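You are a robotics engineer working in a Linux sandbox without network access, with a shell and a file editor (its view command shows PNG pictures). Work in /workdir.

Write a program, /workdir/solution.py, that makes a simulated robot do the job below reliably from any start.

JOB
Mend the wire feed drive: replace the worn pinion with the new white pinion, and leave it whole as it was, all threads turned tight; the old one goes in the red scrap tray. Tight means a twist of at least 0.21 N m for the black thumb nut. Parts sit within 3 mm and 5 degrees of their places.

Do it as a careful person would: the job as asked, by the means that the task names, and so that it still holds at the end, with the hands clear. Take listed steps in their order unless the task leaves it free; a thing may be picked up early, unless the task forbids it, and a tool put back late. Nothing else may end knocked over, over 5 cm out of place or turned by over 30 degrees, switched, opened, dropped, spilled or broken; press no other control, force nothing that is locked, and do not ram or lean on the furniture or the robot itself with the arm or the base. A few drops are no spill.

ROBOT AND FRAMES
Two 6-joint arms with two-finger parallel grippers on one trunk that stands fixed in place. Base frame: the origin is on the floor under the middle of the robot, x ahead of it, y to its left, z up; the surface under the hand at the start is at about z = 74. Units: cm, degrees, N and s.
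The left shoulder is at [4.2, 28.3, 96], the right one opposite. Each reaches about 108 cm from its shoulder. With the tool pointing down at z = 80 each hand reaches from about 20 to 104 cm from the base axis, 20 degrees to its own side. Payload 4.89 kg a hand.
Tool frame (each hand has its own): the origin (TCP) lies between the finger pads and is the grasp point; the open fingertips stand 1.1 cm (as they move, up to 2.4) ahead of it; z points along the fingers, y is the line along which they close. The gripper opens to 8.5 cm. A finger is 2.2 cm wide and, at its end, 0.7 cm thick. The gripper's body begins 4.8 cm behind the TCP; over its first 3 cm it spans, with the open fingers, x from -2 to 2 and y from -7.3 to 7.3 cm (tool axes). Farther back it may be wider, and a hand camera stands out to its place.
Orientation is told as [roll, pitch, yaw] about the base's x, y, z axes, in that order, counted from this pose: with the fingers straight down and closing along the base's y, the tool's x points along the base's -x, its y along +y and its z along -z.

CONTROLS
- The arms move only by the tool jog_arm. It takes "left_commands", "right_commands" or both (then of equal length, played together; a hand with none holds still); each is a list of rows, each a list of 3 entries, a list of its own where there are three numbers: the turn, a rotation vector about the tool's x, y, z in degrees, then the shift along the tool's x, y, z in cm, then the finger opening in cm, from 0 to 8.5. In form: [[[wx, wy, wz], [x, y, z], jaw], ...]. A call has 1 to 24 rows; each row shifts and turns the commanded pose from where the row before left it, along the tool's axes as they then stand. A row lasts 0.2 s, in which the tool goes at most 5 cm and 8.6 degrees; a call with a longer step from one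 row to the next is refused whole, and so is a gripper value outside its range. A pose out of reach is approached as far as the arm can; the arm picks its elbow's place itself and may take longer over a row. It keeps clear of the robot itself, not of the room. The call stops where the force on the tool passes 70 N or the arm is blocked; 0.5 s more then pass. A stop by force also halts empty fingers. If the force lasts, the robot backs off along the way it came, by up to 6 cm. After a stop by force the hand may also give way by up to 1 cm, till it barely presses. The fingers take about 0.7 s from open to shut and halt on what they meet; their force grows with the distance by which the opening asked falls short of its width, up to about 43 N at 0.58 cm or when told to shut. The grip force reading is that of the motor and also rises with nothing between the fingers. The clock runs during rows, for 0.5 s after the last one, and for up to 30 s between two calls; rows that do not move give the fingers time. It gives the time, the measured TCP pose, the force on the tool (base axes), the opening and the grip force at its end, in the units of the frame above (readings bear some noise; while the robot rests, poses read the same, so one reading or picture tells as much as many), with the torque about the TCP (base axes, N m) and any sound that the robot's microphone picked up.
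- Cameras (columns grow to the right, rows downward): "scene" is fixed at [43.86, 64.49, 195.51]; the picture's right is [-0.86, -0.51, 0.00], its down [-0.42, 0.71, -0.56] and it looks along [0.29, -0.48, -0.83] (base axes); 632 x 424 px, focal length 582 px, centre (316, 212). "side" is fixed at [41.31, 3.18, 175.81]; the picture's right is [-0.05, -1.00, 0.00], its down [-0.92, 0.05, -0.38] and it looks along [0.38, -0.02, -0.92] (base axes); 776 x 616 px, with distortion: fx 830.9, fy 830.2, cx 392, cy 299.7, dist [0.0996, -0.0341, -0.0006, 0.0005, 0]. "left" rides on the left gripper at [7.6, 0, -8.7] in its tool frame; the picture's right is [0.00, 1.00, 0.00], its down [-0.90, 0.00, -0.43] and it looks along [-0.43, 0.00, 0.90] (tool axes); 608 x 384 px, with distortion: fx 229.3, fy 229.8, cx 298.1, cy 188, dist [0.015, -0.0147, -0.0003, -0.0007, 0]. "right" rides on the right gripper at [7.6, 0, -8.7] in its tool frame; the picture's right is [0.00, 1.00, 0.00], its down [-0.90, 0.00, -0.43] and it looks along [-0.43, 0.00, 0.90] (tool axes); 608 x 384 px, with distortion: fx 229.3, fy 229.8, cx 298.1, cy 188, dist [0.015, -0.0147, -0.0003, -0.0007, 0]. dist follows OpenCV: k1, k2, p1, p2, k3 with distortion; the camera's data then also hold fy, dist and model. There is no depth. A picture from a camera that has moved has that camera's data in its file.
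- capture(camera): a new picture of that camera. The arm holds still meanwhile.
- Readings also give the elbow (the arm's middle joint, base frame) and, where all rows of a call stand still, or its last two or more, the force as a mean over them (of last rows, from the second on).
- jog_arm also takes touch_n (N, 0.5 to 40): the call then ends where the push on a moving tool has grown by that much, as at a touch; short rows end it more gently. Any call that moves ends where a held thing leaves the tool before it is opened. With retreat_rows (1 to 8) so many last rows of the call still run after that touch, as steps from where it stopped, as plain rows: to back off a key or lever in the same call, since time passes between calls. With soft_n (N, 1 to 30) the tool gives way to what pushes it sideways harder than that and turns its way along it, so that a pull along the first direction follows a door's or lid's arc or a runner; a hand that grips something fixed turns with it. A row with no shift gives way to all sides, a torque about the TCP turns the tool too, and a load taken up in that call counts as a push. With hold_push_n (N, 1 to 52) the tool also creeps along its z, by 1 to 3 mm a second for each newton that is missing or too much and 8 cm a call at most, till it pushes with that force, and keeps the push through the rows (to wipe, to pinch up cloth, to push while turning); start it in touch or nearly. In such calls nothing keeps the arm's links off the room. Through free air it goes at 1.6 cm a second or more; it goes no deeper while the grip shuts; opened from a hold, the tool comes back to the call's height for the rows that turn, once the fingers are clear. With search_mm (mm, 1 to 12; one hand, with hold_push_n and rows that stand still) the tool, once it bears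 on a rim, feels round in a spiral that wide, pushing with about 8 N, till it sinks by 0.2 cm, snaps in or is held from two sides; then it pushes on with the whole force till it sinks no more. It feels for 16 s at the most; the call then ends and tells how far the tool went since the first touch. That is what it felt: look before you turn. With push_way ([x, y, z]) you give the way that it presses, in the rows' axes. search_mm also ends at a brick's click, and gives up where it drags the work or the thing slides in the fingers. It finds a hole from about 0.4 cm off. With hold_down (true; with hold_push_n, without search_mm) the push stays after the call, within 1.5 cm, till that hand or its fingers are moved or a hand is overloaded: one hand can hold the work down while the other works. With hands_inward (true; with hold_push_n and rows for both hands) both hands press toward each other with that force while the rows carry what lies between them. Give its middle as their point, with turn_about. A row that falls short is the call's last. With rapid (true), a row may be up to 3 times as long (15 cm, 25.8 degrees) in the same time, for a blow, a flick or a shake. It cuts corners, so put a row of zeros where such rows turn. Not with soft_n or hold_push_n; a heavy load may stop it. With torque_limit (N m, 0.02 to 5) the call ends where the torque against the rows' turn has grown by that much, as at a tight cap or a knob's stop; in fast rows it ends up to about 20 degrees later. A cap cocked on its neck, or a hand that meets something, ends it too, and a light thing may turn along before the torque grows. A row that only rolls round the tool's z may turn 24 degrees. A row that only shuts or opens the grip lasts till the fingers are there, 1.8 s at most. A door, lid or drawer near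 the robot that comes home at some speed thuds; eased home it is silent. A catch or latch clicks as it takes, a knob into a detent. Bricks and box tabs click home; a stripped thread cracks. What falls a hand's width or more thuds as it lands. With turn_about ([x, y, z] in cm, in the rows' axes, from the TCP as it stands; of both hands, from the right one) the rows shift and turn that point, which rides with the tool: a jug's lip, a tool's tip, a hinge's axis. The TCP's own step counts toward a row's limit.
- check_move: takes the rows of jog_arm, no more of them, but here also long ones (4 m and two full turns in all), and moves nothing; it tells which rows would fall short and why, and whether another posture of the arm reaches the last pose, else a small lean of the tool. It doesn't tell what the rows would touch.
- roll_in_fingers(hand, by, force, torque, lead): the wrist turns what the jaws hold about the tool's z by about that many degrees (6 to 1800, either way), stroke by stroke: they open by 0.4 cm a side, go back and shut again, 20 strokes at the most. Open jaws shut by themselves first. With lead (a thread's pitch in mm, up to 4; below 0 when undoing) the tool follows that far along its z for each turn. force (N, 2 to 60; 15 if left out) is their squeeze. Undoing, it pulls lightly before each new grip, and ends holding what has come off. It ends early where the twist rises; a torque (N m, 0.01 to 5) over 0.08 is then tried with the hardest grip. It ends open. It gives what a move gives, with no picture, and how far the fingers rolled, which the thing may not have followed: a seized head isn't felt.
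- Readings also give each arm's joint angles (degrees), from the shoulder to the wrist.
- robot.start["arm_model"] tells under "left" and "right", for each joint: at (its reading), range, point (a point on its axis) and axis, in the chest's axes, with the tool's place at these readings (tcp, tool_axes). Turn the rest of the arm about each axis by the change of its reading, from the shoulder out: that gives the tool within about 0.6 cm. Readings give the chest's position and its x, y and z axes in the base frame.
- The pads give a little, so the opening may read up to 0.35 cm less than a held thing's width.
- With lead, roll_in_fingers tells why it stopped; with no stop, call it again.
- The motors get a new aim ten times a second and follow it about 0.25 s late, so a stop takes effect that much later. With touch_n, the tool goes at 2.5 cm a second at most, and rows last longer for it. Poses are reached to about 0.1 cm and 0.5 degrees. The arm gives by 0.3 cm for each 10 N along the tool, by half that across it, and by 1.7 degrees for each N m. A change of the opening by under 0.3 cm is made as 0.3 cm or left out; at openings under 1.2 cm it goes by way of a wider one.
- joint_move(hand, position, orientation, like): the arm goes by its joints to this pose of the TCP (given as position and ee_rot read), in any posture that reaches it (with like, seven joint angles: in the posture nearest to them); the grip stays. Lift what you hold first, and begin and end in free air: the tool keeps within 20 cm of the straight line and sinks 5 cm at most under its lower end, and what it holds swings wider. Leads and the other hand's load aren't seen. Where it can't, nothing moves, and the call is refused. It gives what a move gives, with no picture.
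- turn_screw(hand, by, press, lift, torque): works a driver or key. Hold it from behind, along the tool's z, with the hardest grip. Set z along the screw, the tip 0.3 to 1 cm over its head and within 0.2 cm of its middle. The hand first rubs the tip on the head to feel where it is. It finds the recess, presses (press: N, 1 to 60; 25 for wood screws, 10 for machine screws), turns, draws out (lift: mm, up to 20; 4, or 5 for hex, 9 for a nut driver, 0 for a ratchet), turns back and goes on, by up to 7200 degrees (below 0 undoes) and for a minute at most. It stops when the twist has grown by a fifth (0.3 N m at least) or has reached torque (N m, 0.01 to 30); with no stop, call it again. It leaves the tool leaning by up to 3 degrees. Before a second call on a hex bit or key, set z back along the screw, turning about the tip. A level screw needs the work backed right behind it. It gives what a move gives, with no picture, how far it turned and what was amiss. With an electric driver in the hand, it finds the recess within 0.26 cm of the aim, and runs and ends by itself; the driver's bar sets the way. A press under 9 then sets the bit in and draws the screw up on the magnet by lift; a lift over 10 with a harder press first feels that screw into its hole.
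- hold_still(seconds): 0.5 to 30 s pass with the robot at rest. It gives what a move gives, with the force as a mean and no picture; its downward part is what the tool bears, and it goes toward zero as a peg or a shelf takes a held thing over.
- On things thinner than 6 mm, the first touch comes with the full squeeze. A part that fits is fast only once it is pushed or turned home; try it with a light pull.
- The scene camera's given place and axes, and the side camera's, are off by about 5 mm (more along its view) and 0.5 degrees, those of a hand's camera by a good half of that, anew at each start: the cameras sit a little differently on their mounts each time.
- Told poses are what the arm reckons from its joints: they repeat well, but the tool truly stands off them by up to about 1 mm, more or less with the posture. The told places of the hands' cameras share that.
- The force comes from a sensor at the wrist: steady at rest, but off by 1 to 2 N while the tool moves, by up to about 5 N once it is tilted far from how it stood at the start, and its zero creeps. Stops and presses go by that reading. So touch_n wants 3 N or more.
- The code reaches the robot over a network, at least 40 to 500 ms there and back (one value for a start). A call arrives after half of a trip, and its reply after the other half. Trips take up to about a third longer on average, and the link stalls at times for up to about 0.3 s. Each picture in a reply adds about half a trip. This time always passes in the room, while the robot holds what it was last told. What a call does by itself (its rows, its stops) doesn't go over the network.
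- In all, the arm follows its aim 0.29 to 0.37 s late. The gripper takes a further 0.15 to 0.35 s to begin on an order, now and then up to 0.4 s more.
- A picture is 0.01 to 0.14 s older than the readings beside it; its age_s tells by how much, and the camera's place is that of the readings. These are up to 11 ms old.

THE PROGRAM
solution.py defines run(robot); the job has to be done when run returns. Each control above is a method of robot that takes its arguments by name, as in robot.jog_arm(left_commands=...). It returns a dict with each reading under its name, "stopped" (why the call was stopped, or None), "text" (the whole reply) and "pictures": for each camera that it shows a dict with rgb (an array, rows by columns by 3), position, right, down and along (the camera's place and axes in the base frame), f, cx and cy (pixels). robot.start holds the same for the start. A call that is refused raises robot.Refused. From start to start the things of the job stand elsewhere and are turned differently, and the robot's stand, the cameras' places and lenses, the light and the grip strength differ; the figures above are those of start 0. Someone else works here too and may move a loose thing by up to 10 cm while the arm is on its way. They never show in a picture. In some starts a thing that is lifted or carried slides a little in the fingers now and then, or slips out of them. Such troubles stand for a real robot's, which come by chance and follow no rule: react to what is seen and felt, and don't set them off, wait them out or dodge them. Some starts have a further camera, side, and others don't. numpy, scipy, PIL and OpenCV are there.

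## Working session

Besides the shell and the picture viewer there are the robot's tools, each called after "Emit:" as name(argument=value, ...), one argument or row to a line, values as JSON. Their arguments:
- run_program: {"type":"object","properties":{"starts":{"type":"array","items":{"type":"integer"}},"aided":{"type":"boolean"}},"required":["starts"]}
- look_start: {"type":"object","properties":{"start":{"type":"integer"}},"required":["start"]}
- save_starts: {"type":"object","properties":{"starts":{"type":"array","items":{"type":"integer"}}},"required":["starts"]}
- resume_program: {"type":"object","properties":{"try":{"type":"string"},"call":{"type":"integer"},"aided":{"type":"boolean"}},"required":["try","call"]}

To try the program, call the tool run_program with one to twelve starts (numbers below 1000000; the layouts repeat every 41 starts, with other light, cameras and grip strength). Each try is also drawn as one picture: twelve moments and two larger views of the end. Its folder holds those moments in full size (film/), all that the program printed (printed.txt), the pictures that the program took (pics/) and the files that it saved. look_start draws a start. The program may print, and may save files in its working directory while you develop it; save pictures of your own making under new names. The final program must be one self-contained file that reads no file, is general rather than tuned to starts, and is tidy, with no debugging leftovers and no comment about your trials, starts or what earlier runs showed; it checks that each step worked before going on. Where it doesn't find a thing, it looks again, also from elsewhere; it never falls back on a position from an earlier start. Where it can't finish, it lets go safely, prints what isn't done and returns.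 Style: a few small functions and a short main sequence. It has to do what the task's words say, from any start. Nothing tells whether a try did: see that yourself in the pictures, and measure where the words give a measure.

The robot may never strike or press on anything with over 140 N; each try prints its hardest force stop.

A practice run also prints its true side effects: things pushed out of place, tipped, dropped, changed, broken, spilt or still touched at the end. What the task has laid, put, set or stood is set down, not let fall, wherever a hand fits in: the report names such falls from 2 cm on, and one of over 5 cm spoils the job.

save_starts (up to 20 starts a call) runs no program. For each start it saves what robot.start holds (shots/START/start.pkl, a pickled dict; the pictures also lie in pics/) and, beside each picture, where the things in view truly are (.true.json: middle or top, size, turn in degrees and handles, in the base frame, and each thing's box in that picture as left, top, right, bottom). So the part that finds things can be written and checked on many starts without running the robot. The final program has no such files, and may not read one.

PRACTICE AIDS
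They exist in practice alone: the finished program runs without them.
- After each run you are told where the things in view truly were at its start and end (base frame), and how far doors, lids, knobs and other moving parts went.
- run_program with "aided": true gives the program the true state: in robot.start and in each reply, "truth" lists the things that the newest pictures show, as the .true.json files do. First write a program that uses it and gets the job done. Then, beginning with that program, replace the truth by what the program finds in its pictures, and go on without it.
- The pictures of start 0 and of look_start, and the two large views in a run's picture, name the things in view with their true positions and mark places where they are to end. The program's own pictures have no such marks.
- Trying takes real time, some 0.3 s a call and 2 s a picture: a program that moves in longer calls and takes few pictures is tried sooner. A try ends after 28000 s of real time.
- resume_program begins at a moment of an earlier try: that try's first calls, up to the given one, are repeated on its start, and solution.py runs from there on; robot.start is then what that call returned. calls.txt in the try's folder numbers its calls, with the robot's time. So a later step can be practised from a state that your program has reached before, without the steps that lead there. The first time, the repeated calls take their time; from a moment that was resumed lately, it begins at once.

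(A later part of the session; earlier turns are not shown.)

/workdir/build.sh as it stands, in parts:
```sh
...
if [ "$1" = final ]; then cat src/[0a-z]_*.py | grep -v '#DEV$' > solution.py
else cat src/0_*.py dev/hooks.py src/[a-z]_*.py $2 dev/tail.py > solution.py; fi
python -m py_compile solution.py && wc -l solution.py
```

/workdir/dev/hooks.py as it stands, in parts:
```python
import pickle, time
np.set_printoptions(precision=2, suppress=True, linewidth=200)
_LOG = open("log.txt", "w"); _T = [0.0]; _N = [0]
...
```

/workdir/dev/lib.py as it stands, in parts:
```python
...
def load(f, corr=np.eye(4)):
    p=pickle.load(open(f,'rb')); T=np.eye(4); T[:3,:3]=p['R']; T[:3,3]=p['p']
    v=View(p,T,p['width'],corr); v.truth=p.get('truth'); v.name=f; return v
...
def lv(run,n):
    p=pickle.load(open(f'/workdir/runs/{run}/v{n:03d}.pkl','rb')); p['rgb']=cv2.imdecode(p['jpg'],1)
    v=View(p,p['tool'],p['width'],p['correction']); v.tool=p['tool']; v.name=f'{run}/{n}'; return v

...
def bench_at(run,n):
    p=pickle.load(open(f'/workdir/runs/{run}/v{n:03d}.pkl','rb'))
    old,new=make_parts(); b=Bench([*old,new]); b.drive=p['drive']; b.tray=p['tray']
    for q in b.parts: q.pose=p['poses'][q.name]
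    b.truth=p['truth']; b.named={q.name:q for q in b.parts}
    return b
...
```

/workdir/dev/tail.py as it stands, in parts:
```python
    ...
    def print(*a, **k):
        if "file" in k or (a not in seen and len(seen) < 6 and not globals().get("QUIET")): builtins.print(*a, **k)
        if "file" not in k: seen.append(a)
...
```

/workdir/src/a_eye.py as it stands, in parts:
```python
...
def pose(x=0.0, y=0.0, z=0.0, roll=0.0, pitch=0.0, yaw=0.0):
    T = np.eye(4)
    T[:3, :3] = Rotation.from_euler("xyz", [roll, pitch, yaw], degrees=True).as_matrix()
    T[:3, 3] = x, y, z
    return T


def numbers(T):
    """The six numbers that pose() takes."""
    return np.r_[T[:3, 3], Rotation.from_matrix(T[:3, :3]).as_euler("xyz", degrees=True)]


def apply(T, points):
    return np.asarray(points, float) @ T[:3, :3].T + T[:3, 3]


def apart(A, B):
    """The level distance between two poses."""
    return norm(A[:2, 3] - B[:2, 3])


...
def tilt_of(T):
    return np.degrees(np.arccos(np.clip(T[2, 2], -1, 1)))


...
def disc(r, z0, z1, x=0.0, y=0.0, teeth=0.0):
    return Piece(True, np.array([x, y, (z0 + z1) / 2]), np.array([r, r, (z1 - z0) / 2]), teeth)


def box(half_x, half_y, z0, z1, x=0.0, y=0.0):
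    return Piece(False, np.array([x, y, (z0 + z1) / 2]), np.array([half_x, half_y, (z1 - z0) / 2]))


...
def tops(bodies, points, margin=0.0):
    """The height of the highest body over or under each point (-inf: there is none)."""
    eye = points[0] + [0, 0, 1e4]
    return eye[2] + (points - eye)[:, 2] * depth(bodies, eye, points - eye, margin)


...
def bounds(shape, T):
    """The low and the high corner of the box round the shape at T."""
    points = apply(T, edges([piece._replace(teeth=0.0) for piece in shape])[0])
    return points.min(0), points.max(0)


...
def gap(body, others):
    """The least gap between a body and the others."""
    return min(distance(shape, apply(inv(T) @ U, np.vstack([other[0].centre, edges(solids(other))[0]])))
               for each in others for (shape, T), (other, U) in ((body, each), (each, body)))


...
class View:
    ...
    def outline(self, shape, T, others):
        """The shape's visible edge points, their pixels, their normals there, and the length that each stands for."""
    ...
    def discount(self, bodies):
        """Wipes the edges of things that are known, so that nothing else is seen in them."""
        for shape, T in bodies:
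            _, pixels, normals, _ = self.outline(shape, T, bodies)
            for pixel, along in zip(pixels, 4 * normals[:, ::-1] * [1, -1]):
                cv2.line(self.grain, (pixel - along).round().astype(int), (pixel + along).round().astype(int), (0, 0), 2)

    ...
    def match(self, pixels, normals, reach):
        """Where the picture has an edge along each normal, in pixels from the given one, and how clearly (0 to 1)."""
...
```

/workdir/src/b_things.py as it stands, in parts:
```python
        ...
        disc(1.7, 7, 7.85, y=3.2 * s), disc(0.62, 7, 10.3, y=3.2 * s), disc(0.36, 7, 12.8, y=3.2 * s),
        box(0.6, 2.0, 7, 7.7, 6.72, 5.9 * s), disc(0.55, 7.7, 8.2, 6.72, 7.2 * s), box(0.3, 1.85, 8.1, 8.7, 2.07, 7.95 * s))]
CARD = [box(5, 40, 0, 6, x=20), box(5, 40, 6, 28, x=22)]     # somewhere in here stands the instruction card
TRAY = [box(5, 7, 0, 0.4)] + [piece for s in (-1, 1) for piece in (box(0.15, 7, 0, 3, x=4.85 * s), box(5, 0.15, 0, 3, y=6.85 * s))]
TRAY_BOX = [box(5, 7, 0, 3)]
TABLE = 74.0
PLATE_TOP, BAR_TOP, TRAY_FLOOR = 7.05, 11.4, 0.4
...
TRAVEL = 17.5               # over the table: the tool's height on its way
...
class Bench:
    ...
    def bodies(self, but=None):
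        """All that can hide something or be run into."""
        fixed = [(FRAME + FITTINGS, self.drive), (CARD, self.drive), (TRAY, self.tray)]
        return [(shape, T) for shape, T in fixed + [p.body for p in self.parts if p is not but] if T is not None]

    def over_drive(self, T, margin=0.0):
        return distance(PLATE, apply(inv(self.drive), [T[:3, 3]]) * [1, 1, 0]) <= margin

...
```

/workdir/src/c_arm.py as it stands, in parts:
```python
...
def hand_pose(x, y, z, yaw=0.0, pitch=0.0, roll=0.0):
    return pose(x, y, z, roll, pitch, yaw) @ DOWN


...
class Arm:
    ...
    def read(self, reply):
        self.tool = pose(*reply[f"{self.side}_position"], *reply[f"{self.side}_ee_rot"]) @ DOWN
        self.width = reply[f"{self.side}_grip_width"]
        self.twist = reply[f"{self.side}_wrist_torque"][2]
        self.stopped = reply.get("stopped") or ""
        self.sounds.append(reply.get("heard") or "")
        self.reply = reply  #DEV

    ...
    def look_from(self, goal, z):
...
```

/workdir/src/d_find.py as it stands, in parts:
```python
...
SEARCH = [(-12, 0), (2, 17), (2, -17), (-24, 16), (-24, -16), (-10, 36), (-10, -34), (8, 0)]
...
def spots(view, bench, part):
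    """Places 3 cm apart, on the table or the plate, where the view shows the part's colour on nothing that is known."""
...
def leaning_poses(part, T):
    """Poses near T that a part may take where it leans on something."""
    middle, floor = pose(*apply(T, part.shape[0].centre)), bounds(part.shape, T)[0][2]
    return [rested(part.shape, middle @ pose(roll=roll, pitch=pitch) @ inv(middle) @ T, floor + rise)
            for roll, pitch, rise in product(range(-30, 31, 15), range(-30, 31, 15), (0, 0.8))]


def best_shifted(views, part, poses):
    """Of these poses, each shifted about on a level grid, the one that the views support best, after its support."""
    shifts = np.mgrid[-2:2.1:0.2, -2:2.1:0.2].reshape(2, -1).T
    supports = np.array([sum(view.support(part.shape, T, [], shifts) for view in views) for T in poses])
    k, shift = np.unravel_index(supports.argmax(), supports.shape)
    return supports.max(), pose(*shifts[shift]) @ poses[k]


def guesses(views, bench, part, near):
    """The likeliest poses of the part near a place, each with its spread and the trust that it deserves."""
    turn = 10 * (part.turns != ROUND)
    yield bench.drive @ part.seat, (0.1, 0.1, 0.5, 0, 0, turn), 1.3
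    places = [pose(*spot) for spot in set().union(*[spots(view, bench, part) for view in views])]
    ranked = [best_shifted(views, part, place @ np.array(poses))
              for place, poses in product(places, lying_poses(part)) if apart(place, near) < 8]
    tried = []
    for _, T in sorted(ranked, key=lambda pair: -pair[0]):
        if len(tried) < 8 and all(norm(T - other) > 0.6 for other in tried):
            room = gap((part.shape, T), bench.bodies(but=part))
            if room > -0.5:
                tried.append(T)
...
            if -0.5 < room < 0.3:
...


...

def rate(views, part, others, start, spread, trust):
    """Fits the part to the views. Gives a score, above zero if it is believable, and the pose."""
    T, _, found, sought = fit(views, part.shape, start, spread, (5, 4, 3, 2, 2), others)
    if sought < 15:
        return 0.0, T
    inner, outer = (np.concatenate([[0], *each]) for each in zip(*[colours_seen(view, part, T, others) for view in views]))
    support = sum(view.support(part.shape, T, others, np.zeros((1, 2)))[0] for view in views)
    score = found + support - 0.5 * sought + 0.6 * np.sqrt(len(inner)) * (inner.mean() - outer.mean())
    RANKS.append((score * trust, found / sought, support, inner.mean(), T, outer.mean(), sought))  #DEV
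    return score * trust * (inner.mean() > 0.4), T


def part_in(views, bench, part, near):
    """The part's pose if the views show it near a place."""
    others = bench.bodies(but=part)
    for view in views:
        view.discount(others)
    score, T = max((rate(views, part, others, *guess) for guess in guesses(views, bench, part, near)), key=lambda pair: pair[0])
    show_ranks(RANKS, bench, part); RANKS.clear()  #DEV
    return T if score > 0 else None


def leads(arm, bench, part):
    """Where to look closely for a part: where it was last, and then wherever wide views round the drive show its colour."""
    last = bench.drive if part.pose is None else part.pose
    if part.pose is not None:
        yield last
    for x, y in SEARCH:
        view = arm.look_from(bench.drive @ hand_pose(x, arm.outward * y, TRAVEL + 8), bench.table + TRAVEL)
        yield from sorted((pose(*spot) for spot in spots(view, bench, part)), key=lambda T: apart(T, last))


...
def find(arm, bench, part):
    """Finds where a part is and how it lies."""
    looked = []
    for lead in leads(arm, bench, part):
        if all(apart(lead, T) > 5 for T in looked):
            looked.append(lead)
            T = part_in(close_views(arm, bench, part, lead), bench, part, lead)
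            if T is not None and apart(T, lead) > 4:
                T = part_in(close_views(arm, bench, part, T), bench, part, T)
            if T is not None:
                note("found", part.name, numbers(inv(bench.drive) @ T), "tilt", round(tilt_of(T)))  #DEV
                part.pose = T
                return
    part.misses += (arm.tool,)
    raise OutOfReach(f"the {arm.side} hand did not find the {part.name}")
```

View /workdir/v/a.png

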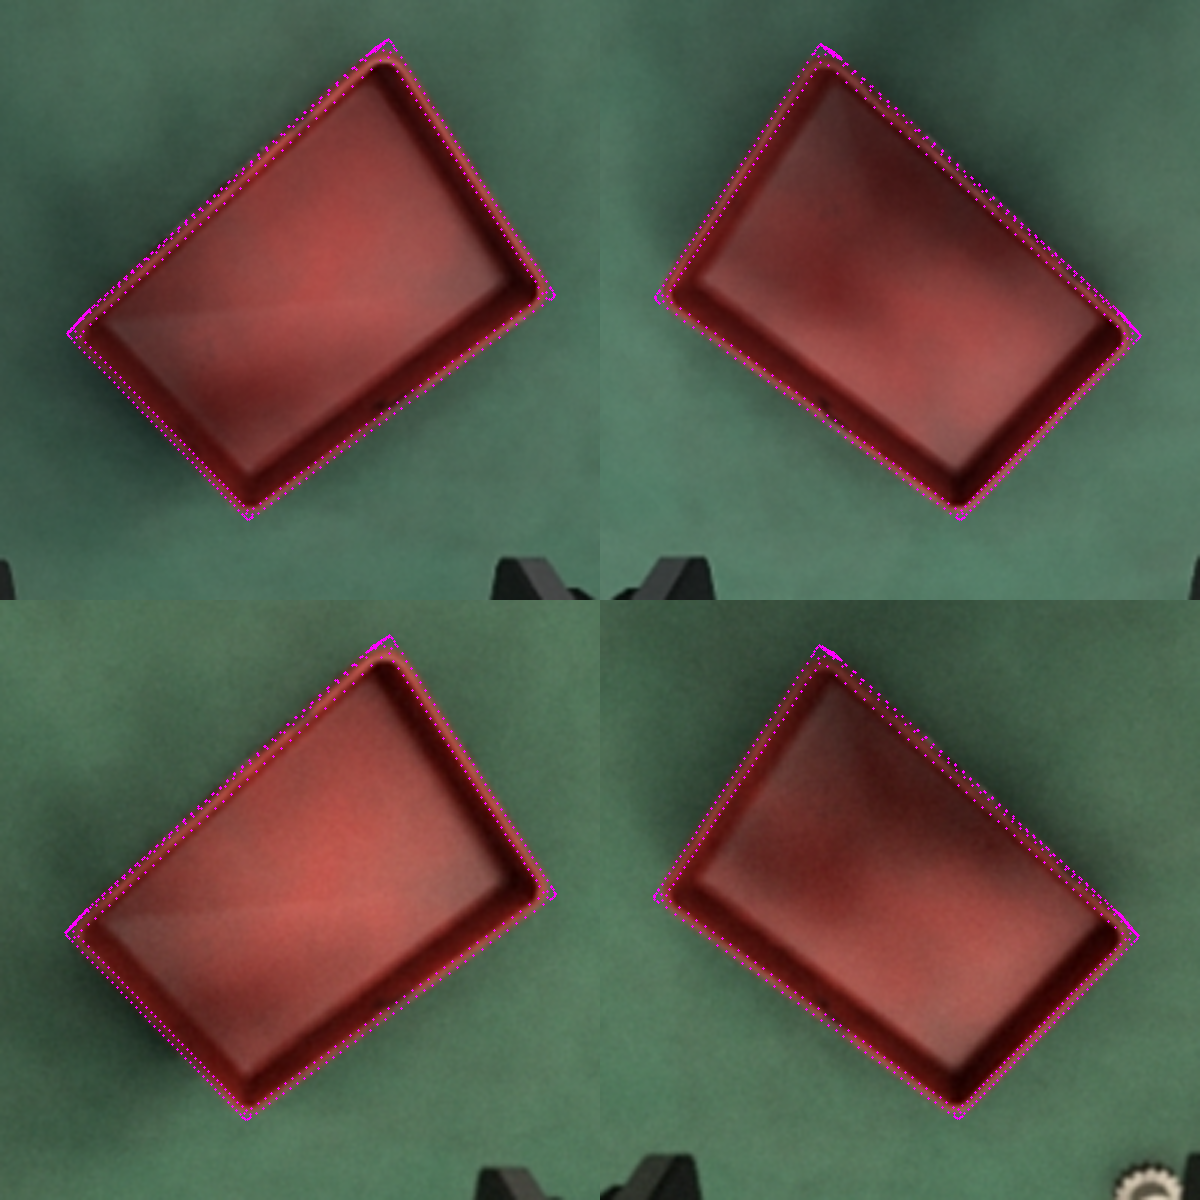

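```bash
cd /workdir && python - <<'E'
def sub(f, a, b, n=1):
    s=open(f).read(); assert s.count(a)==n,(f,a,s.count(a)); open(f,'w').write(s.replace(a,b))
sub('src/b_things.py','TRAY_BOX = [box(5, 7, 0, 3)]\n','')
sub('src/d_find.py','TRAY_BOX','TRAY',2)
sub('src/d_find.py','''    if sought < 15:
        return 0.0, T''','''    ground = max(bench.table, *tops(others, apply(T, [part.shape[0].centre])))
    if sought < 15 or bounds(part.shape, T)[0][2] > ground + 1.5:
        return 0.0, T''')
sub('src/d_find.py','''def rate(views, part, others, start, spread, trust):
    """Fits the part to the views. Gives a score, above zero if it is believable, and the pose."""
''','''def rate(views, bench, part, start, spread, trust):
    """Fits the part to the views. Gives a score, above zero if it is believable, and the pose."""
    others = bench.bodies(but=part)
''')
sub('src/d_find.py','rate(views, part, others, *guess)','rate(views, bench, part, *guess)')
sub('src/d_find.py','''    others = bench.bodies(but=part)
    for view in views:
        view.discount(others)
''','''    for view in views:
        view.discount(bench.bodies(but=part))
''')
E
cat dev/cases.py; cat > dev/neg.py <<'E'
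from lib import *
import lib, re, time, random, warnings
warnings.simplefilter('ignore')
from multiprocessing import Pool
def pairs(run):
    n=0; out=[]
    for l in open(f'/workdir/runs/{run}/log.txt'):
        m=re.search(r' view (\d+)',l)
        if m: n=int(m[1])
        elif ' guess ' in l and n not in out: out.append(n)
    return out
def aniso(views,part,T,others):
    F=np.zeros((2,2)); S=np.zeros((2,2))
    for v in views:
        pts,px,nr,ln=v.outline(part.shape,T,others)
        if len(pts):
            miss,cl=v.match(px,nr,2); w=ln*cl*np.exp(-(miss/1.2)**2)
            F+=(nr.T*w)@nr; S+=(nr.T*ln)@nr
    return np.linalg.eigvals(np.linalg.solve(S+1e-6*np.eye(2),F)).real.min()
def one(c):
    run,n,name=c
    b=bench_at(run,n); p=b.named[name]; views=[lv(run,n-1),lv(run,n)]
    ranks=[]; lib.show_ranks=lambda r,*a: ranks.extend(r)
    near=(views[0].tool+views[1].tool)/2
    T=lib.part_in(views,b,p,near); ranks.sort(key=lambda r:-r[0])
    ranks=[r for r in ranks if r[3]>0.4]
    return c,[(r,aniso(views,p,r[4],b.bodies(but=p)),numbers(inv(b.drive)@r[4])) for r in ranks[:3]]
def cases(runs,neg=True):
    out=[]
    for run in runs:
        for n in pairs(run):
            b=bench_at(run,n); p=pickle.load(open(f'/workdir/runs/{run}/v{n:03d}.pkl','rb')); q=pickle.load(open(f'/workdir/runs/{run}/v{n-1:03d}.pkl','rb'))
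            near=(p['tool']+q['tool'])/2
            for part in b.parts:
                T=part.pose
                if part.name=='white pinion' and (T is None or run in('016_start97','016_start93')):
                    T=pose(*dict(s97=(78.5,-4.5),s93=(87.1,18.1),s105=(89.8,25.9),s111=(74,7.4))['s'+run.split('start')[1]])
                if part.name=='white pinion' and any(t['name']==part.name and np.hypot(*(np.array(t['centre'][:2])-near[:2,3]))<11 for t in b.truth): continue
                if part.name.startswith('left'): continue
                if apart(T,near)>12 and not b.over_drive(T) or part.name=='white pinion' and not b.over_drive(T): out.append((run,n,part.name,b.over_drive(near,6)))
    return out
if __name__=='__main__':
    C=cases(['016_start105','016_start111','016_start97','016_start93']); random.seed(0)
    C=[c[:3] for c in C if random.random()<(1 if c[2]=='white pinion' and c[3] else .5 if c[3] else .15)]
    print(len(C))
    with Pool(2) as P: R=P.map(one,C,1)
    pickle.dump(R,open('/workdir/dev/neg.pkl','wb'))
    for c,rs in R:
        if rs and rs[0][0][0]>-3:
            r,a,x=rs[0]; print(c,'s%.0f/%.0f f%.2f weak %.2f u%.0f c%.2f-%.2f t%.0f'%(r[0],r[6],r[1],a,r[2],r[3],r[5],tilt_of(r[4])),x[:3].round(1))
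E
cd dev; time python neg.py
```

```text
from t8 import *
import re
# (run, n, name, pair?) for every call of part_in that was logged
out=[]; seen=set()
for run in sorted(os.listdir('/workdir/runs')):
    if not run.startswith(('013','014','015')): continue
    f=f'/workdir/runs/{run}/log.txt'
    if not os.path.exists(f): continue
    name=None; views=[]; 
    L=[l for l in open(f) if not l[7:].startswith('      .')]
    for i,l in enumerate(L):
        r=l[7:].strip()
        m=re.match(r"== (\w+) \['(.*)'\]",r)
        if m: name=m[2]
        if r.startswith('view') and name:
            n=int(r.split()[1])
            b=bench_at(run,n)
            if b.drive is None: continue
            p=pickle.load(open(f'/workdir/runs/{run}/v{n:03d}.pkl','rb'))
            z=p['tool'][2,3]-b.table
            prev=pickle.load(open(f'/workdir/runs/{run}/v{n-1:03d}.pkl','rb'))
            pair=abs(prev['tool'][2,3]-p['tool'][2,3])<0.3 and abs(apart(prev['tool'],p['tool'])-10)<0.5 and z<19
            ts=truths(b,name)
            if not ts or not (pair or z>24): continue
            mid=(prev['tool']+p['tool'])/2
            t=min(ts,key=lambda t:norm(np.array(t['centre'][:2])-(mid[:2,3] if pair or b.named[name].pose is None else b.named[name].pose[:2,3])))
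            if pair and norm(np.array(t['centre'][:2])-mid[:2,3])>6: continue
            key=(run,name.split()[-1],pair,*np.round(np.array(t['centre'])*2),round(t['tilt']/10))
            if key in seen: continue
            seen.add(key); out.append((run,n,name,pair,t))
pickle.dump(out,open('/workdir/dev/cases.pkl','wb'))
from collections import Counter
print(len(out)); 
for k,c in sorted(Counter((c[2].split()[-1],c[3],round(c[4]['tilt']/10)*10) for c in out).items()): print(k,c)
print(out[0])
139
('016_start105', 41, 'right thumb nut') s14/37 f0.50 weak 0.44 u4 c0.99-0.24 t0 [6.1 3.6 7. ]
('016_start105', 47, 'right thumb nut') s3/56 f0.38 weak 0.36 u4 c0.88-0.53 t81 [ 9.8 -0.3  8.3]
('016_start105', 52, 'right thumb nut') s11/29 f0.46 weak 0.45 u4 c0.99-0.25 t0 [6.2 3.7 7.1]
('016_start105', 72, 'right thumb nut') s8/30 f0.47 weak 0.46 u2 c0.99-0.34 t0 [6.1 3.8 7.1]
('016_start105', 76, 'right thumb nut') s12/42 f0.53 weak 0.41 u5 c0.97-0.35 t7 [6.4 3.5 6.9]
('016_start111', 37, 'right thumb nut') s8/43 f0.52 weak 0.46 u0 c0.69-0.20 t29 [ 5.3 -3.7  7.5]
('016_start111', 39, 'right thumb nut') s9/52 f0.54 weak 0.46 u-0 c0.73-0.22 t27 [5.3 3.6 7.6]
('016_start111', 59, 'right thumb nut') s10/38 f0.42 weak 0.36 u3 c0.97-0.22 t0 [6.2 3.5 7. ]
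('016_start111', 63, 'right thumb nut') s8/36 f0.49 weak 0.36 u4 c0.97-0.38 t5 [6.4 3.6 6.9]
('016_start97', 59, 'right thumb nut') s21/46 f0.77 weak 0.33 u10 c0.42-0.24 t117 [-5.6  1.   8.8]
('016_start93', 37, 'right thumb nut') s17/44 f0.58 weak 0.53 u5 c0.86-0.22 t0 [ 6.1 -3.9  7.1]
('016_start93', 42, 'right thumb nut') s-1/35 f0.41 weak 0.39 u-1 c0.41-0.16 t147 [-0.6  3.3  9.2]
('016_start93', 69, 'right thumb nut') s-2/54 f0.44 weak 0.35 u-4 c0.59-0.31 t28 [ 4.5 -3.2  8.3]
('016_start93', 69, 'right feed roller') s16/136 f0.54 weak 0.25 u9 c0.77-0.58 t112 [-5.4  0.6  9.3]
real	3m30.690s
user	6m54.563s
sys	0m0.613s
```

```bash
cd /workdir && python - <<'E'
def sub(f, a, b, n=1):
    s=open(f).read(); assert s.count(a)==n,(f,a,s.count(a)); open(f,'w').write(s.replace(a,b))
D='src/d_find.py'
sub(D,'''    ground = max(bench.table, *tops(others, apply(T, [part.shape[0].centre])))
    if sought < 15 or bounds(part.shape, T)[0][2] > ground + 1.5:
        return 0.0, T''','''    if sought < 15:
        return 0.0, T''')
sub(D,'''def guesses(views, bench, part, near):''','''def can_lie(bench, part, T):
    """Whether the part would neither float at T nor stick in something."""
    others = bench.bodies(but=part)
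    ground = max(bench.table, *tops(others, apply(T, [part.shape[0].centre])))
    return bounds(part.shape, T)[0][2] < ground + 1.5 and gap((part.shape, T), others) > -0.5


def guesses(views, bench, part, near):''')
sub(D,'''        if len(tried) < 8 and all(norm(T - other) > 0.6 for other in tried):
            room = gap((part.shape, T), bench.bodies(but=part))
            if room > -0.5:
                tried.append(T)
                yield T, (0.3, 0.3, 0.03, 0, 0, 10 * (tilt_of(T) % 180 > 1) or turn), 1.0
            if -0.5 < room < 0.3:
                yield best_shifted(views, part, leaning_poses(part, T))[1], (0.3, 0.3, 0.3, 8, 8, 8), 0.85
''','''        if len(tried) < 8 and all(norm(T - other) > 0.6 for other in tried) and can_lie(bench, part, T):
            tried.append(T)
            yield T, (0.3, 0.3, 0.03, 0, 0, 10 * (tilt_of(T) % 180 > 1) or turn), 1.0
            if gap((part.shape, T), bench.bodies(but=part)) < 0.3:
                _, T = best_shifted(views, part, leaning_poses(part, T))
                if can_lie(bench, part, T):
                    yield T, (0.3, 0.3, 0.3, 8, 8, 8), 0.85
''')
sub(D,'''    """Where to look closely for a part: where it was last, and then wherever wide views round the drive show its colour."""
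    last = bench.drive if part.pose is None else part.pose
    if part.pose is not None:
        yield last
    for x, y in SEARCH:
        view = arm.look_from(bench.drive @ hand_pose(x, arm.outward * y, TRAVEL + 8), bench.table + TRAVEL)
        yield from sorted((pose(*spot) for spot in spots(view, bench, part)), key=lambda T: apart(T, last))
''','''    """Where to look closely for a part: where it was last, then where wide views show its colour, on the table first."""
    last, places = bench.drive if part.pose is None else part.pose, []
    if part.pose is not None:
        yield last
    for x, y in SEARCH:
        view = arm.look_from(bench.drive @ hand_pose(x, arm.outward * y, TRAVEL + 8), bench.table + TRAVEL)
        places = sorted(places + [pose(*spot) for spot in spots(view, bench, part)], key=lambda T: apart(T, last))
        yield from (T for T in places if T[2, 3] < bench.table + 1)
    yield from places
''')
sub(D,'''    """Finds where a part is and how it lies."""
    looked = []
''','''    """Finds where a part is and how it lies. After three misses it looks everywhere else instead."""
    looked = [part.pose] if len(part.misses) % 4 == 3 and part.pose is not None else []
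''')
sub('src/b_things.py','box(0.6, 2.0, 7, 7.7, 6.72, 5.9 * s),','disc(1.5, 7, 9, 6.72, 3.81 * s), box(0.6, 2.0, 7, 7.7, 6.72, 5.9 * s),')
sub('dev/hooks.py','import pickle, time\n','import pickle, time, warnings\nwarnings.simplefilter("ignore")\n')
E
./build.sh dev; cd dev; time python neg.py
```

```text
1164 solution.py
139
('016_start105', 47, 'right thumb nut') s3/56 f0.38 weak 0.36 u4 c0.88-0.53 t81 [ 9.8 -0.3  8.3]
('016_start105', 52, 'right thumb nut') s10/44 f0.49 weak 0.38 u4 c0.63-0.17 t124 [6.6 6.4 9.1]
('016_start111', 37, 'right thumb nut') s4/43 f0.44 weak 0.34 u1 c0.63-0.24 t121 [ 6.  -6.1 10. ]
('016_start111', 39, 'right thumb nut') s8/52 f0.46 weak 0.30 u3 c0.70-0.25 t124 [6.6 6.4 9.2]
('016_start97', 50, 'white pinion') s1/88 f0.56 weak 0.51 u-5 c0.99-0.96 t1 [-0.2  3.1  7.2]
('016_start97', 59, 'right thumb nut') s21/46 f0.77 weak 0.33 u10 c0.42-0.24 t117 [-5.6  1.   8.8]
('016_start93', 42, 'right thumb nut') s-1/35 f0.41 weak 0.39 u-1 c0.41-0.16 t147 [-0.6  3.3  9.2]
('016_start93', 42, 'white pinion') s-2/33 f0.57 weak 0.55 u-4 c0.95-0.99 t92 [ 0.1 -4.8  8.6]
('016_start93', 51, 'white pinion') s-2/35 f0.56 weak 0.55 u-4 c0.97-0.96 t91 [-0.6 -4.8  9.4]
('016_start93', 69, 'white pinion') s3/82 f0.61 weak 0.56 u-6 c0.97-0.98 t0 [-0.1 -3.1  7.1]
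('016_start93', 72, 'white pinion') s-1/68 f0.53 weak 0.50 u-4 c0.99-0.96 t2 [-0.2  3.3  7.1]
real	4m0.966s
user	7m50.767s
sys	0m0.498s
```

Emit:
run_program(
  starts=[97,93,106,118,107,114,110,95],
  aided=true,
)

```text
start 97: the program ran to its end; ended at 1126 s after 532 calls; force stops 0; side effects: none; picture: runs/017_start97/film.png
truly, at the start (base frame, cm): white pinion middle [78.5, -4.5, 74.9], turned -49.0 degrees; brass wire guide middle [74.9, 10.0, 83.1], turned -90.0 degrees; red bearing bar middle [72.0, 10.0, 84.9], turned -90.0 degrees; steel feed roller middle [72.0, 13.2, 83.1], turned -90.0 degrees; steel feed roller middle [72.0, 6.8, 83.1], turned -90.0 degrees; black thumb nut middle [72.0, 13.2, 86.2], turned -90.0 degrees; black thumb nut middle [72.0, 6.8, 86.2], turned -90.0 degrees; worn pinion middle [72.0, 10.0, 82.0], turned -90.0 degrees; scrap top [75.0, -22.0, 74.4], turned -90.0 degrees; red scrap tray middle [75.0, -22.0, 75.5], turned -90.0 degrees
truly, at the end (base frame, cm): white pinion middle [72.0, 10.0, 82.0], turned -42.0 degrees; brass wire guide middle [74.9, 10.0, 83.1], turned -90.0 degrees; red bearing bar middle [71.9, 10.0, 84.9], turned -90.0 degrees; steel feed roller middle [72.0, 13.2, 83.1], turned -90.0 degrees; steel feed roller middle [72.0, 6.8, 83.1], turned -90.0 degrees; black thumb nut middle [72.0, 13.2, 86.2], turned 18.0 degrees; black thumb nut middle [72.0, 6.8, 86.2], turned 113.0 degrees; worn pinion middle [74.6, -22.2, 75.3], turned -90.0 degrees; scrap top [75.0, -22.0, 74.4], turned -90.0 degrees
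the fingers missed the cap

start 93: the program ran to its end; ended at 1114 s after 521 calls; force stops 0; side effects: none; picture: runs/017_start93/film.png
truly, at the start (base frame, cm): white pinion middle [87.1, 18.1, 74.9], turned -36.0 degrees; brass wire guide middle [79.8, 0.0, 83.1], turned -90.0 degrees; red bearing bar middle [77.0, 0.0, 84.9], turned -90.0 degrees; steel feed roller middle [77.0, 3.2, 83.1], turned -90.0 degrees; steel feed roller middle [77.0, -3.2, 83.1], turned -90.0 degrees; black thumb nut middle [77.0, 3.2, 86.2], turned -90.0 degrees; black thumb nut middle [77.0, -3.2, 86.2], turned -90.0 degrees; worn pinion middle [77.0, 0.0, 82.0], turned -90.0 degrees; scrap top [80.0, -32.0, 74.4], turned -90.0 degrees; red scrap tray middle [80.0, -32.0, 75.5], turned -90.0 degrees
truly, at the end (base frame, cm): white pinion middle [77.0, 0.0, 82.0], turned 54.0 degrees; brass wire guide middle [79.9, 0.0, 83.1], turned -90.0 degrees; red bearing bar middle [77.0, 0.0, 84.9], turned -91.0 degrees; steel feed roller middle [77.0, 3.2, 83.1], turned -90.0 degrees; steel feed roller middle [77.0, -3.2, 83.1], turned -91.0 degrees; blue pinion cap middle [77.0, 0.0, 83.6], turned 31.0 degrees; black thumb nut middle [77.0, 3.2, 86.2], turned 108.0 degrees; black thumb nut middle [77.0, -3.2, 86.2], turned 14.0 degrees; scrap top [80.0, -32.0, 74.4], turned -90.0 degrees
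the fingers missed the cap

start 106: the program ran to its end; ended at 1252 s after 526 calls; force stops 0; side effects: none; picture: runs/017_start106/film.png
truly, at the start (base frame, cm): white pinion middle [86.7, 14.6, 74.9], turned -147.0 degrees; brass wire guide middle [84.8, 0.0, 83.1], turned -90.0 degrees; red bearing bar middle [82.0, 0.0, 84.9], turned -90.0 degrees; steel feed roller middle [82.0, 3.2, 83.1], turned -90.0 degrees; steel feed roller middle [82.0, -3.2, 83.1], turned -90.0 degrees; black thumb nut middle [82.0, 3.2, 86.2], turned -90.0 degrees; black thumb nut middle [82.0, -3.2, 86.2], turned -90.0 degrees; worn pinion middle [82.0, 0.0, 82.0], turned -90.0 degrees; scrap top [85.0, -32.0, 74.4], turned -90.0 degrees; red scrap tray middle [85.0, -32.0, 75.5], turned -90.0 degrees
truly, at the end (base frame, cm): white pinion middle [82.0, 0.0, 82.0], turned 30.0 degrees; brass wire guide middle [84.8, 0.0, 83.1], turned -90.0 degrees; red bearing bar middle [82.0, -0.1, 84.9], turned -90.0 degrees; steel feed roller middle [82.0, 3.2, 83.1], turned -89.0 degrees; steel feed roller middle [82.0, -3.2, 83.1], turned -90.0 degrees; blue pinion cap middle [82.0, 0.0, 83.6], turned -90.0 degrees; black thumb nut middle [82.0, 3.2, 86.2], turned 23.0 degrees; black thumb nut middle [82.0, -3.2, 86.2], turned 111.0 degrees; worn pinion middle [84.7, -32.2, 75.3], turned -90.0 degrees; scrap top [85.0, -32.0, 74.4], turned -90.0 degrees
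the fingers missed the wire guide

start 118: the program ran to its end; ended at 1150 s after 502 calls; force stops 0; side effects: none; picture: runs/017_start118/film.png
truly, at the start (base frame, cm): white pinion middle [84.9, 28.6, 74.9], turned 118.0 degrees; brass wire guide middle [89.9, 10.0, 83.1], turned -90.0 degrees; red bearing bar middle [87.0, 10.0, 84.9], turned -90.0 degrees; steel feed roller middle [87.0, 13.2, 83.1], turned -90.0 degrees; steel feed roller middle [87.0, 6.8, 83.1], turned -90.0 degrees; black thumb nut middle [87.0, 13.2, 86.2], turned -90.0 degrees; black thumb nut middle [87.0, 6.8, 86.2], turned -90.0 degrees; worn pinion middle [87.0, 10.0, 82.0], turned -90.0 degrees; scrap top [90.0, -22.0, 74.4], turned -90.0 degrees
truly, at the end (base frame, cm): white pinion middle [87.0, 10.0, 82.0], turned 126.0 degrees; brass wire guide middle [89.8, 10.0, 83.1], turned -90.0 degrees; red bearing bar middle [87.0, 9.9, 84.9], turned -90.0 degrees; steel feed roller middle [87.0, 13.2, 83.1], turned -90.0 degrees; steel feed roller middle [87.0, 6.8, 83.1], turned -89.0 degrees; blue pinion cap middle [87.0, 10.0, 83.6], turned -90.0 degrees; black thumb nut middle [87.0, 13.2, 86.2], turned 114.0 degrees; black thumb nut middle [87.0, 6.8, 86.2], turned 117.0 degrees; worn pinion middle [89.7, -22.1, 75.3], turned -90.0 degrees; scrap top [90.0, -22.0, 74.4], turned -90.0 degrees

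start 107: the program ran to its end; ended at 1210 s after 500 calls; force stops 0; side effects: none; picture: runs/017_start107/film.png
truly, at the start (base frame, cm): white pinion middle [79.1, -1.4, 74.9], turned 23.0 degrees; brass wire guide middle [79.9, 15.0, 83.1], turned -90.0 degrees; red bearing bar middle [77.0, 15.0, 84.9], turned -90.0 degrees; steel feed roller middle [77.0, 18.2, 83.1], turned -90.0 degrees; steel feed roller middle [77.0, 11.8, 83.1], turned -90.0 degrees; blue pinion cap middle [77.0, 15.0, 83.6], turned -90.0 degrees; black thumb nut middle [77.0, 18.2, 86.2], turned -90.0 degrees; black thumb nut middle [77.0, 11.8, 86.2], turned -90.0 degrees; worn pinion middle [77.0, 15.0, 82.0], turned -90.0 degrees; scrap top [80.0, -17.0, 74.4], turned -90.0 degrees; red scrap tray middle [80.0, -17.0, 75.5], turned -90.0 degrees
truly, at the end (base frame, cm): white pinion middle [77.0, 14.9, 82.0], turned 30.0 degrees; brass wire guide middle [79.9, 15.0, 83.1], turned -90.0 degrees; red bearing bar middle [77.0, 15.0, 84.9], turned -90.0 degrees; steel feed roller middle [77.0, 18.2, 83.1], turned -91.0 degrees; steel feed roller middle [77.0, 11.7, 83.1], turned -90.0 degrees; blue pinion cap middle [77.0, 15.0, 83.6], turned -90.0 degrees; black thumb nut middle [77.0, 18.2, 86.2], turned 116.0 degrees; black thumb nut middle [77.0, 11.8, 86.2], turned 122.0 degrees; worn pinion middle [79.7, -17.0, 75.3], turned -90.0 degrees; scrap top [80.0, -17.0, 74.4], turned -90.0 degrees

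start 114: the program ran to its end; ended at 1066 s after 501 calls; force stops 0; side effects: none; picture: runs/017_start114/film.png
truly, at the start (base frame, cm): white pinion middle [85.6, 22.7, 74.9], turned -14.0 degrees; brass wire guide middle [79.9, 5.0, 83.1], turned -90.0 degrees; red bearing bar middle [77.0, 5.0, 84.9], turned -90.0 degrees; steel feed roller middle [77.0, 8.2, 83.1], turned -90.0 degrees; steel feed roller middle [77.0, 1.8, 83.1], turned -90.0 degrees; black thumb nut middle [77.0, 8.2, 86.2], turned -90.0 degrees; black thumb nut middle [77.0, 1.8, 86.2], turned -90.0 degrees; worn pinion middle [77.0, 5.0, 82.0], turned -90.0 degrees; scrap top [80.0, -27.0, 74.4], turned -90.0 degrees; red scrap tray middle [80.0, -27.0, 75.5], turned -90.0 degrees
truly, at the end (base frame, cm): white pinion middle [77.0, 5.0, 82.0], turned 54.0 degrees; brass wire guide middle [79.9, 5.0, 83.1], turned -90.0 degrees; red bearing bar middle [77.0, 5.0, 84.9], turned -91.0 degrees; steel feed roller middle [77.0, 8.2, 83.1], turned -90.0 degrees; steel feed roller middle [77.0, 1.8, 83.1], turned -90.0 degrees; blue pinion cap middle [77.0, 5.0, 83.6], turned -90.0 degrees; black thumb nut middle [77.0, 8.2, 86.2], turned 121.0 degrees; black thumb nut middle [77.0, 1.8, 86.2], turned 118.0 degrees; worn pinion middle [79.8, -27.2, 75.3], turned -90.0 degrees; scrap top [80.0, -27.0, 74.4], turned -90.0 degrees

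start 110: the program ran to its end; ended at 1310 s after 567 calls; force stops 0; side effects: none; picture: runs/017_start110/film.png
truly, at the start (base frame, cm): white pinion middle [81.4, 0.3, 74.9], turned -83.0 degrees; brass wire guide middle [89.8, 15.0, 83.1], turned -90.0 degrees; red bearing bar middle [87.0, 15.0, 84.9], turned -90.0 degrees; steel feed roller middle [87.0, 18.2, 83.1], turned -90.0 degrees; steel feed roller middle [87.0, 11.8, 83.1], turned -90.0 degrees; black thumb nut middle [87.0, 18.2, 86.2], turned -90.0 degrees; black thumb nut middle [87.0, 11.8, 86.2], turned -90.0 degrees; worn pinion middle [87.0, 15.0, 82.0], turned -90.0 degrees; scrap top [90.0, -17.0, 74.4], turned -90.0 degrees
truly, at the end (base frame, cm): white pinion middle [87.0, 15.0, 82.0], turned -90.0 degrees; brass wire guide middle [89.8, 15.0, 83.1], turned -90.0 degrees; red bearing bar middle [87.0, 15.0, 84.9], turned -90.0 degrees; steel feed roller middle [87.0, 18.2, 83.1], turned -1.0 degrees; steel feed roller middle [87.0, 11.8, 83.1], turned -90.0 degrees; blue pinion cap middle [87.0, 15.0, 83.6], turned -90.0 degrees; black thumb nut middle [87.0, 18.2, 86.2], turned 116.0 degrees; black thumb nut middle [87.0, 11.8, 86.2], turned 117.0 degrees; worn pinion middle [89.8, -17.1, 75.3], turned -90.0 degrees; scrap top [90.0, -17.0, 74.4], turned -90.0 degrees
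the left camera's views do not agree
the left camera's views do not agree
the left camera's views do not agree
the left camera's views do not agree
the fingers missed the left feed roller

start 95: the program ran to its end; ended at 1083 s after 504 calls; force stops 0; side effects: none; picture: runs/017_start95/film.png
truly, at the start (base frame, cm): white pinion middle [88.6, 14.4, 74.9], turned 110.0 degrees; brass wire guide middle [79.8, 0.0, 83.1], turned -90.0 degrees; red bearing bar middle [77.0, 0.0, 84.9], turned -90.0 degrees; steel feed roller middle [77.0, 3.2, 83.1], turned -90.0 degrees; steel feed roller middle [77.0, -3.2, 83.1], turned -90.0 degrees; black thumb nut middle [77.0, 3.2, 86.2], turned -90.0 degrees; black thumb nut middle [77.0, -3.2, 86.2], turned -90.0 degrees; worn pinion middle [77.0, 0.0, 82.0], turned -90.0 degrees; scrap top [80.0, -32.0, 74.4], turned -90.0 degrees; red scrap tray middle [80.0, -32.0, 75.5], turned -90.0 degrees
truly, at the end (base frame, cm): white pinion middle [77.0, 0.0, 82.0], turned -162.0 degrees; brass wire guide middle [79.8, 0.0, 83.1], turned -90.0 degrees; red bearing bar middle [77.0, -0.1, 84.9], turned -90.0 degrees; steel feed roller middle [77.0, 3.2, 83.1], turned -90.0 degrees; steel feed roller middle [77.0, -3.3, 83.1], turned -91.0 degrees; blue pinion cap middle [77.0, 0.0, 83.6], turned -90.0 degrees; black thumb nut middle [77.0, 3.2, 86.2], turned 113.0 degrees; black thumb nut middle [77.0, -3.2, 86.2], turned 116.0 degrees; worn pinion middle [79.8, -32.1, 75.3], turned -90.0 degrees; scrap top [80.0, -32.0, 74.4], turned -90.0 degrees
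```

```bash
cd /workdir; python dev/ev.py 017_start110 0 200 | cut -c1-190; for s in 97 93 106 110; do echo == $s; python dev/ev.py 017_start$s | grep -a -B1 -A2 "missed" | cut -c1-170; done; grep -ah calibrate runs/017*/log.txt | awk '{printf "%.2f ", $(NF-1)/$NF}'; echo; grep -ah "unreachable" runs/017*/log.txt | cut -c1-220 | head -20
```

```text
0 == find_drive []
5 drive_in [(137, array([86.35, 14.68, 73.98, 0. , 0. , -0.29]))]
23 calibrate [86.94 14.89 74. 0. 0. -0.29] [ 0.06 0.25 -0.21 0.04 0.25 0.35] 978.9878787171218 2319.826403506133
23 v5 TROUBLE the left camera's views do not agree 
31 drive_in [(141, array([86.27, 14.65, 74.04, 0. , 0. , -0.2 ]))]
49 calibrate [86.77 14.84 74. 0. 0. -0.5 ] [-0.06 0.14 -0.14 0.03 0.31 0.34] 708.8834951763638 2336.005345384732
49 v10 TROUBLE the left camera's views do not agree 
57 drive_in [(140, array([86.25, 14.68, 74.03, 0. , 0. , -0.24]))]
75 calibrate [86.71 14.84 74. 0. 0. -0.18] [-0.16 0.14 -0.12 0.1 0.51 0.07] 656.9300965999529 2328.2527783795103
75 v15 TROUBLE the left camera's views do not agree 
83 drive_in [(141, array([86.28, 14.64, 74.01, 0. , 0. , -0.13]))]
101 calibrate [86.79 14.84 74. 0. 0. -0.59] [-0.05 0.12 -0.13 0. 0.26 0.45] 719.1371107476871 2333.1476777720072
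101 v20 TROUBLE the left camera's views do not agree 
109 drive_in [(128, array([86.46, 14.66, 73.87, 0. , 0. , -0.2 ]))]
127 calibrate [87.03 14.94 74. 0. 0. 0.16] [ 0.16 0.24 -0.26 -0.11 0.21 0.04] 1588.5243775266276 2319.379629052869
136 calibrate [87.03 14.94 73.96 0. 0. 0.14] [ 0.17 0.23 -0.23 -0.09 0.19 0.05] 1594.056077073859 2317.982676646092
138 == find_tray []
146 tray [ 89.9 -17.07 73.96 0. 0. -0.44]
163 calibrate [ 90.03 -17. 73.96 0. 0. -0.1 ] [ 0.01 0.1 -0.4 0.22 0.09 -0.16] 670.4723840531113 831.3628948345477
163 == take_off ['right thumb nut']
== 97
559 v43 found cap (-18.1,-10.0,-0.0) tilt 0 s61 f0.80 n27 c0.96 | true (-18.0,-9.9,0.6) 0
569 v43 TROUBLE the fingers missed the cap [-18.13 -9.98 2.53 0. -0.1 90.09]
584 v47 found cap (-11.8,-9.0,-0.0) tilt 0 s67 f0.85 n33 c0.90 | true (-11.7,-9.0,0.6) 0
601 insert cap (0, 0) height 0.02 snap
== 93
557 v42 found cap (-14.1,18.0,-0.0) tilt 0 s62 f0.84 n27 c0.96 | true (-14.0,17.9,0.6) 0
567 v42 TROUBLE the fingers missed the cap [-14.11 17.99 2.5 0. -0.2 90.36]
582 v46 found cap (-16.6,11.1,-0.0) tilt 0 s66 f0.88 n32 c0.91 | true (-16.6,11.0,0.6) 0
598 insert cap (0, 0) height 0.18 
== 106
659 v46 found wire guide (-28.1,-8.0,0.0) tilt 0 s152 f0.82 n73 c0.88 | true (-28.7,-8.0,1.1) 0
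672 v46 TROUBLE the fingers missed the wire guide [-28.17 -7.96 2.95 0.1 0. -0.18]
691 v50 found wire guide (-33.6,-2.2,-0.0) tilt 0 s158 f0.88 n75 c0.90 | true (-34.2,-2.3,1.1) 0
716 insert wire guide (0, 0) height -0.02 
== 110
770 v69 found left feed roller (-23.9,12.0,0.0) tilt 0 s140 f0.59 n87 c0.80 | true (-24.0,12.1,1.2) 0
785 v69 TROUBLE the fingers missed the left feed roller [-23.84 12.07 3.93 0. 0. 90.16]
805 v73 found left feed roller (-18.3,15.4,0.0) tilt 0 s184 f0.69 n115 c0.74 | true (-18.4,15.5,1.2) 0
829 insert left feed roller (0, 0) height 0.01 
0.77 0.77 0.80 0.80 0.80 0.74 0.42 0.30 0.28 0.31 0.68 0.69 0.81 0.77 0.77 0.71 0.76 0.76 0.69 0.83 0.83 0.68 0.82 0.82 0.71 0.82 0.82 0.77 
```

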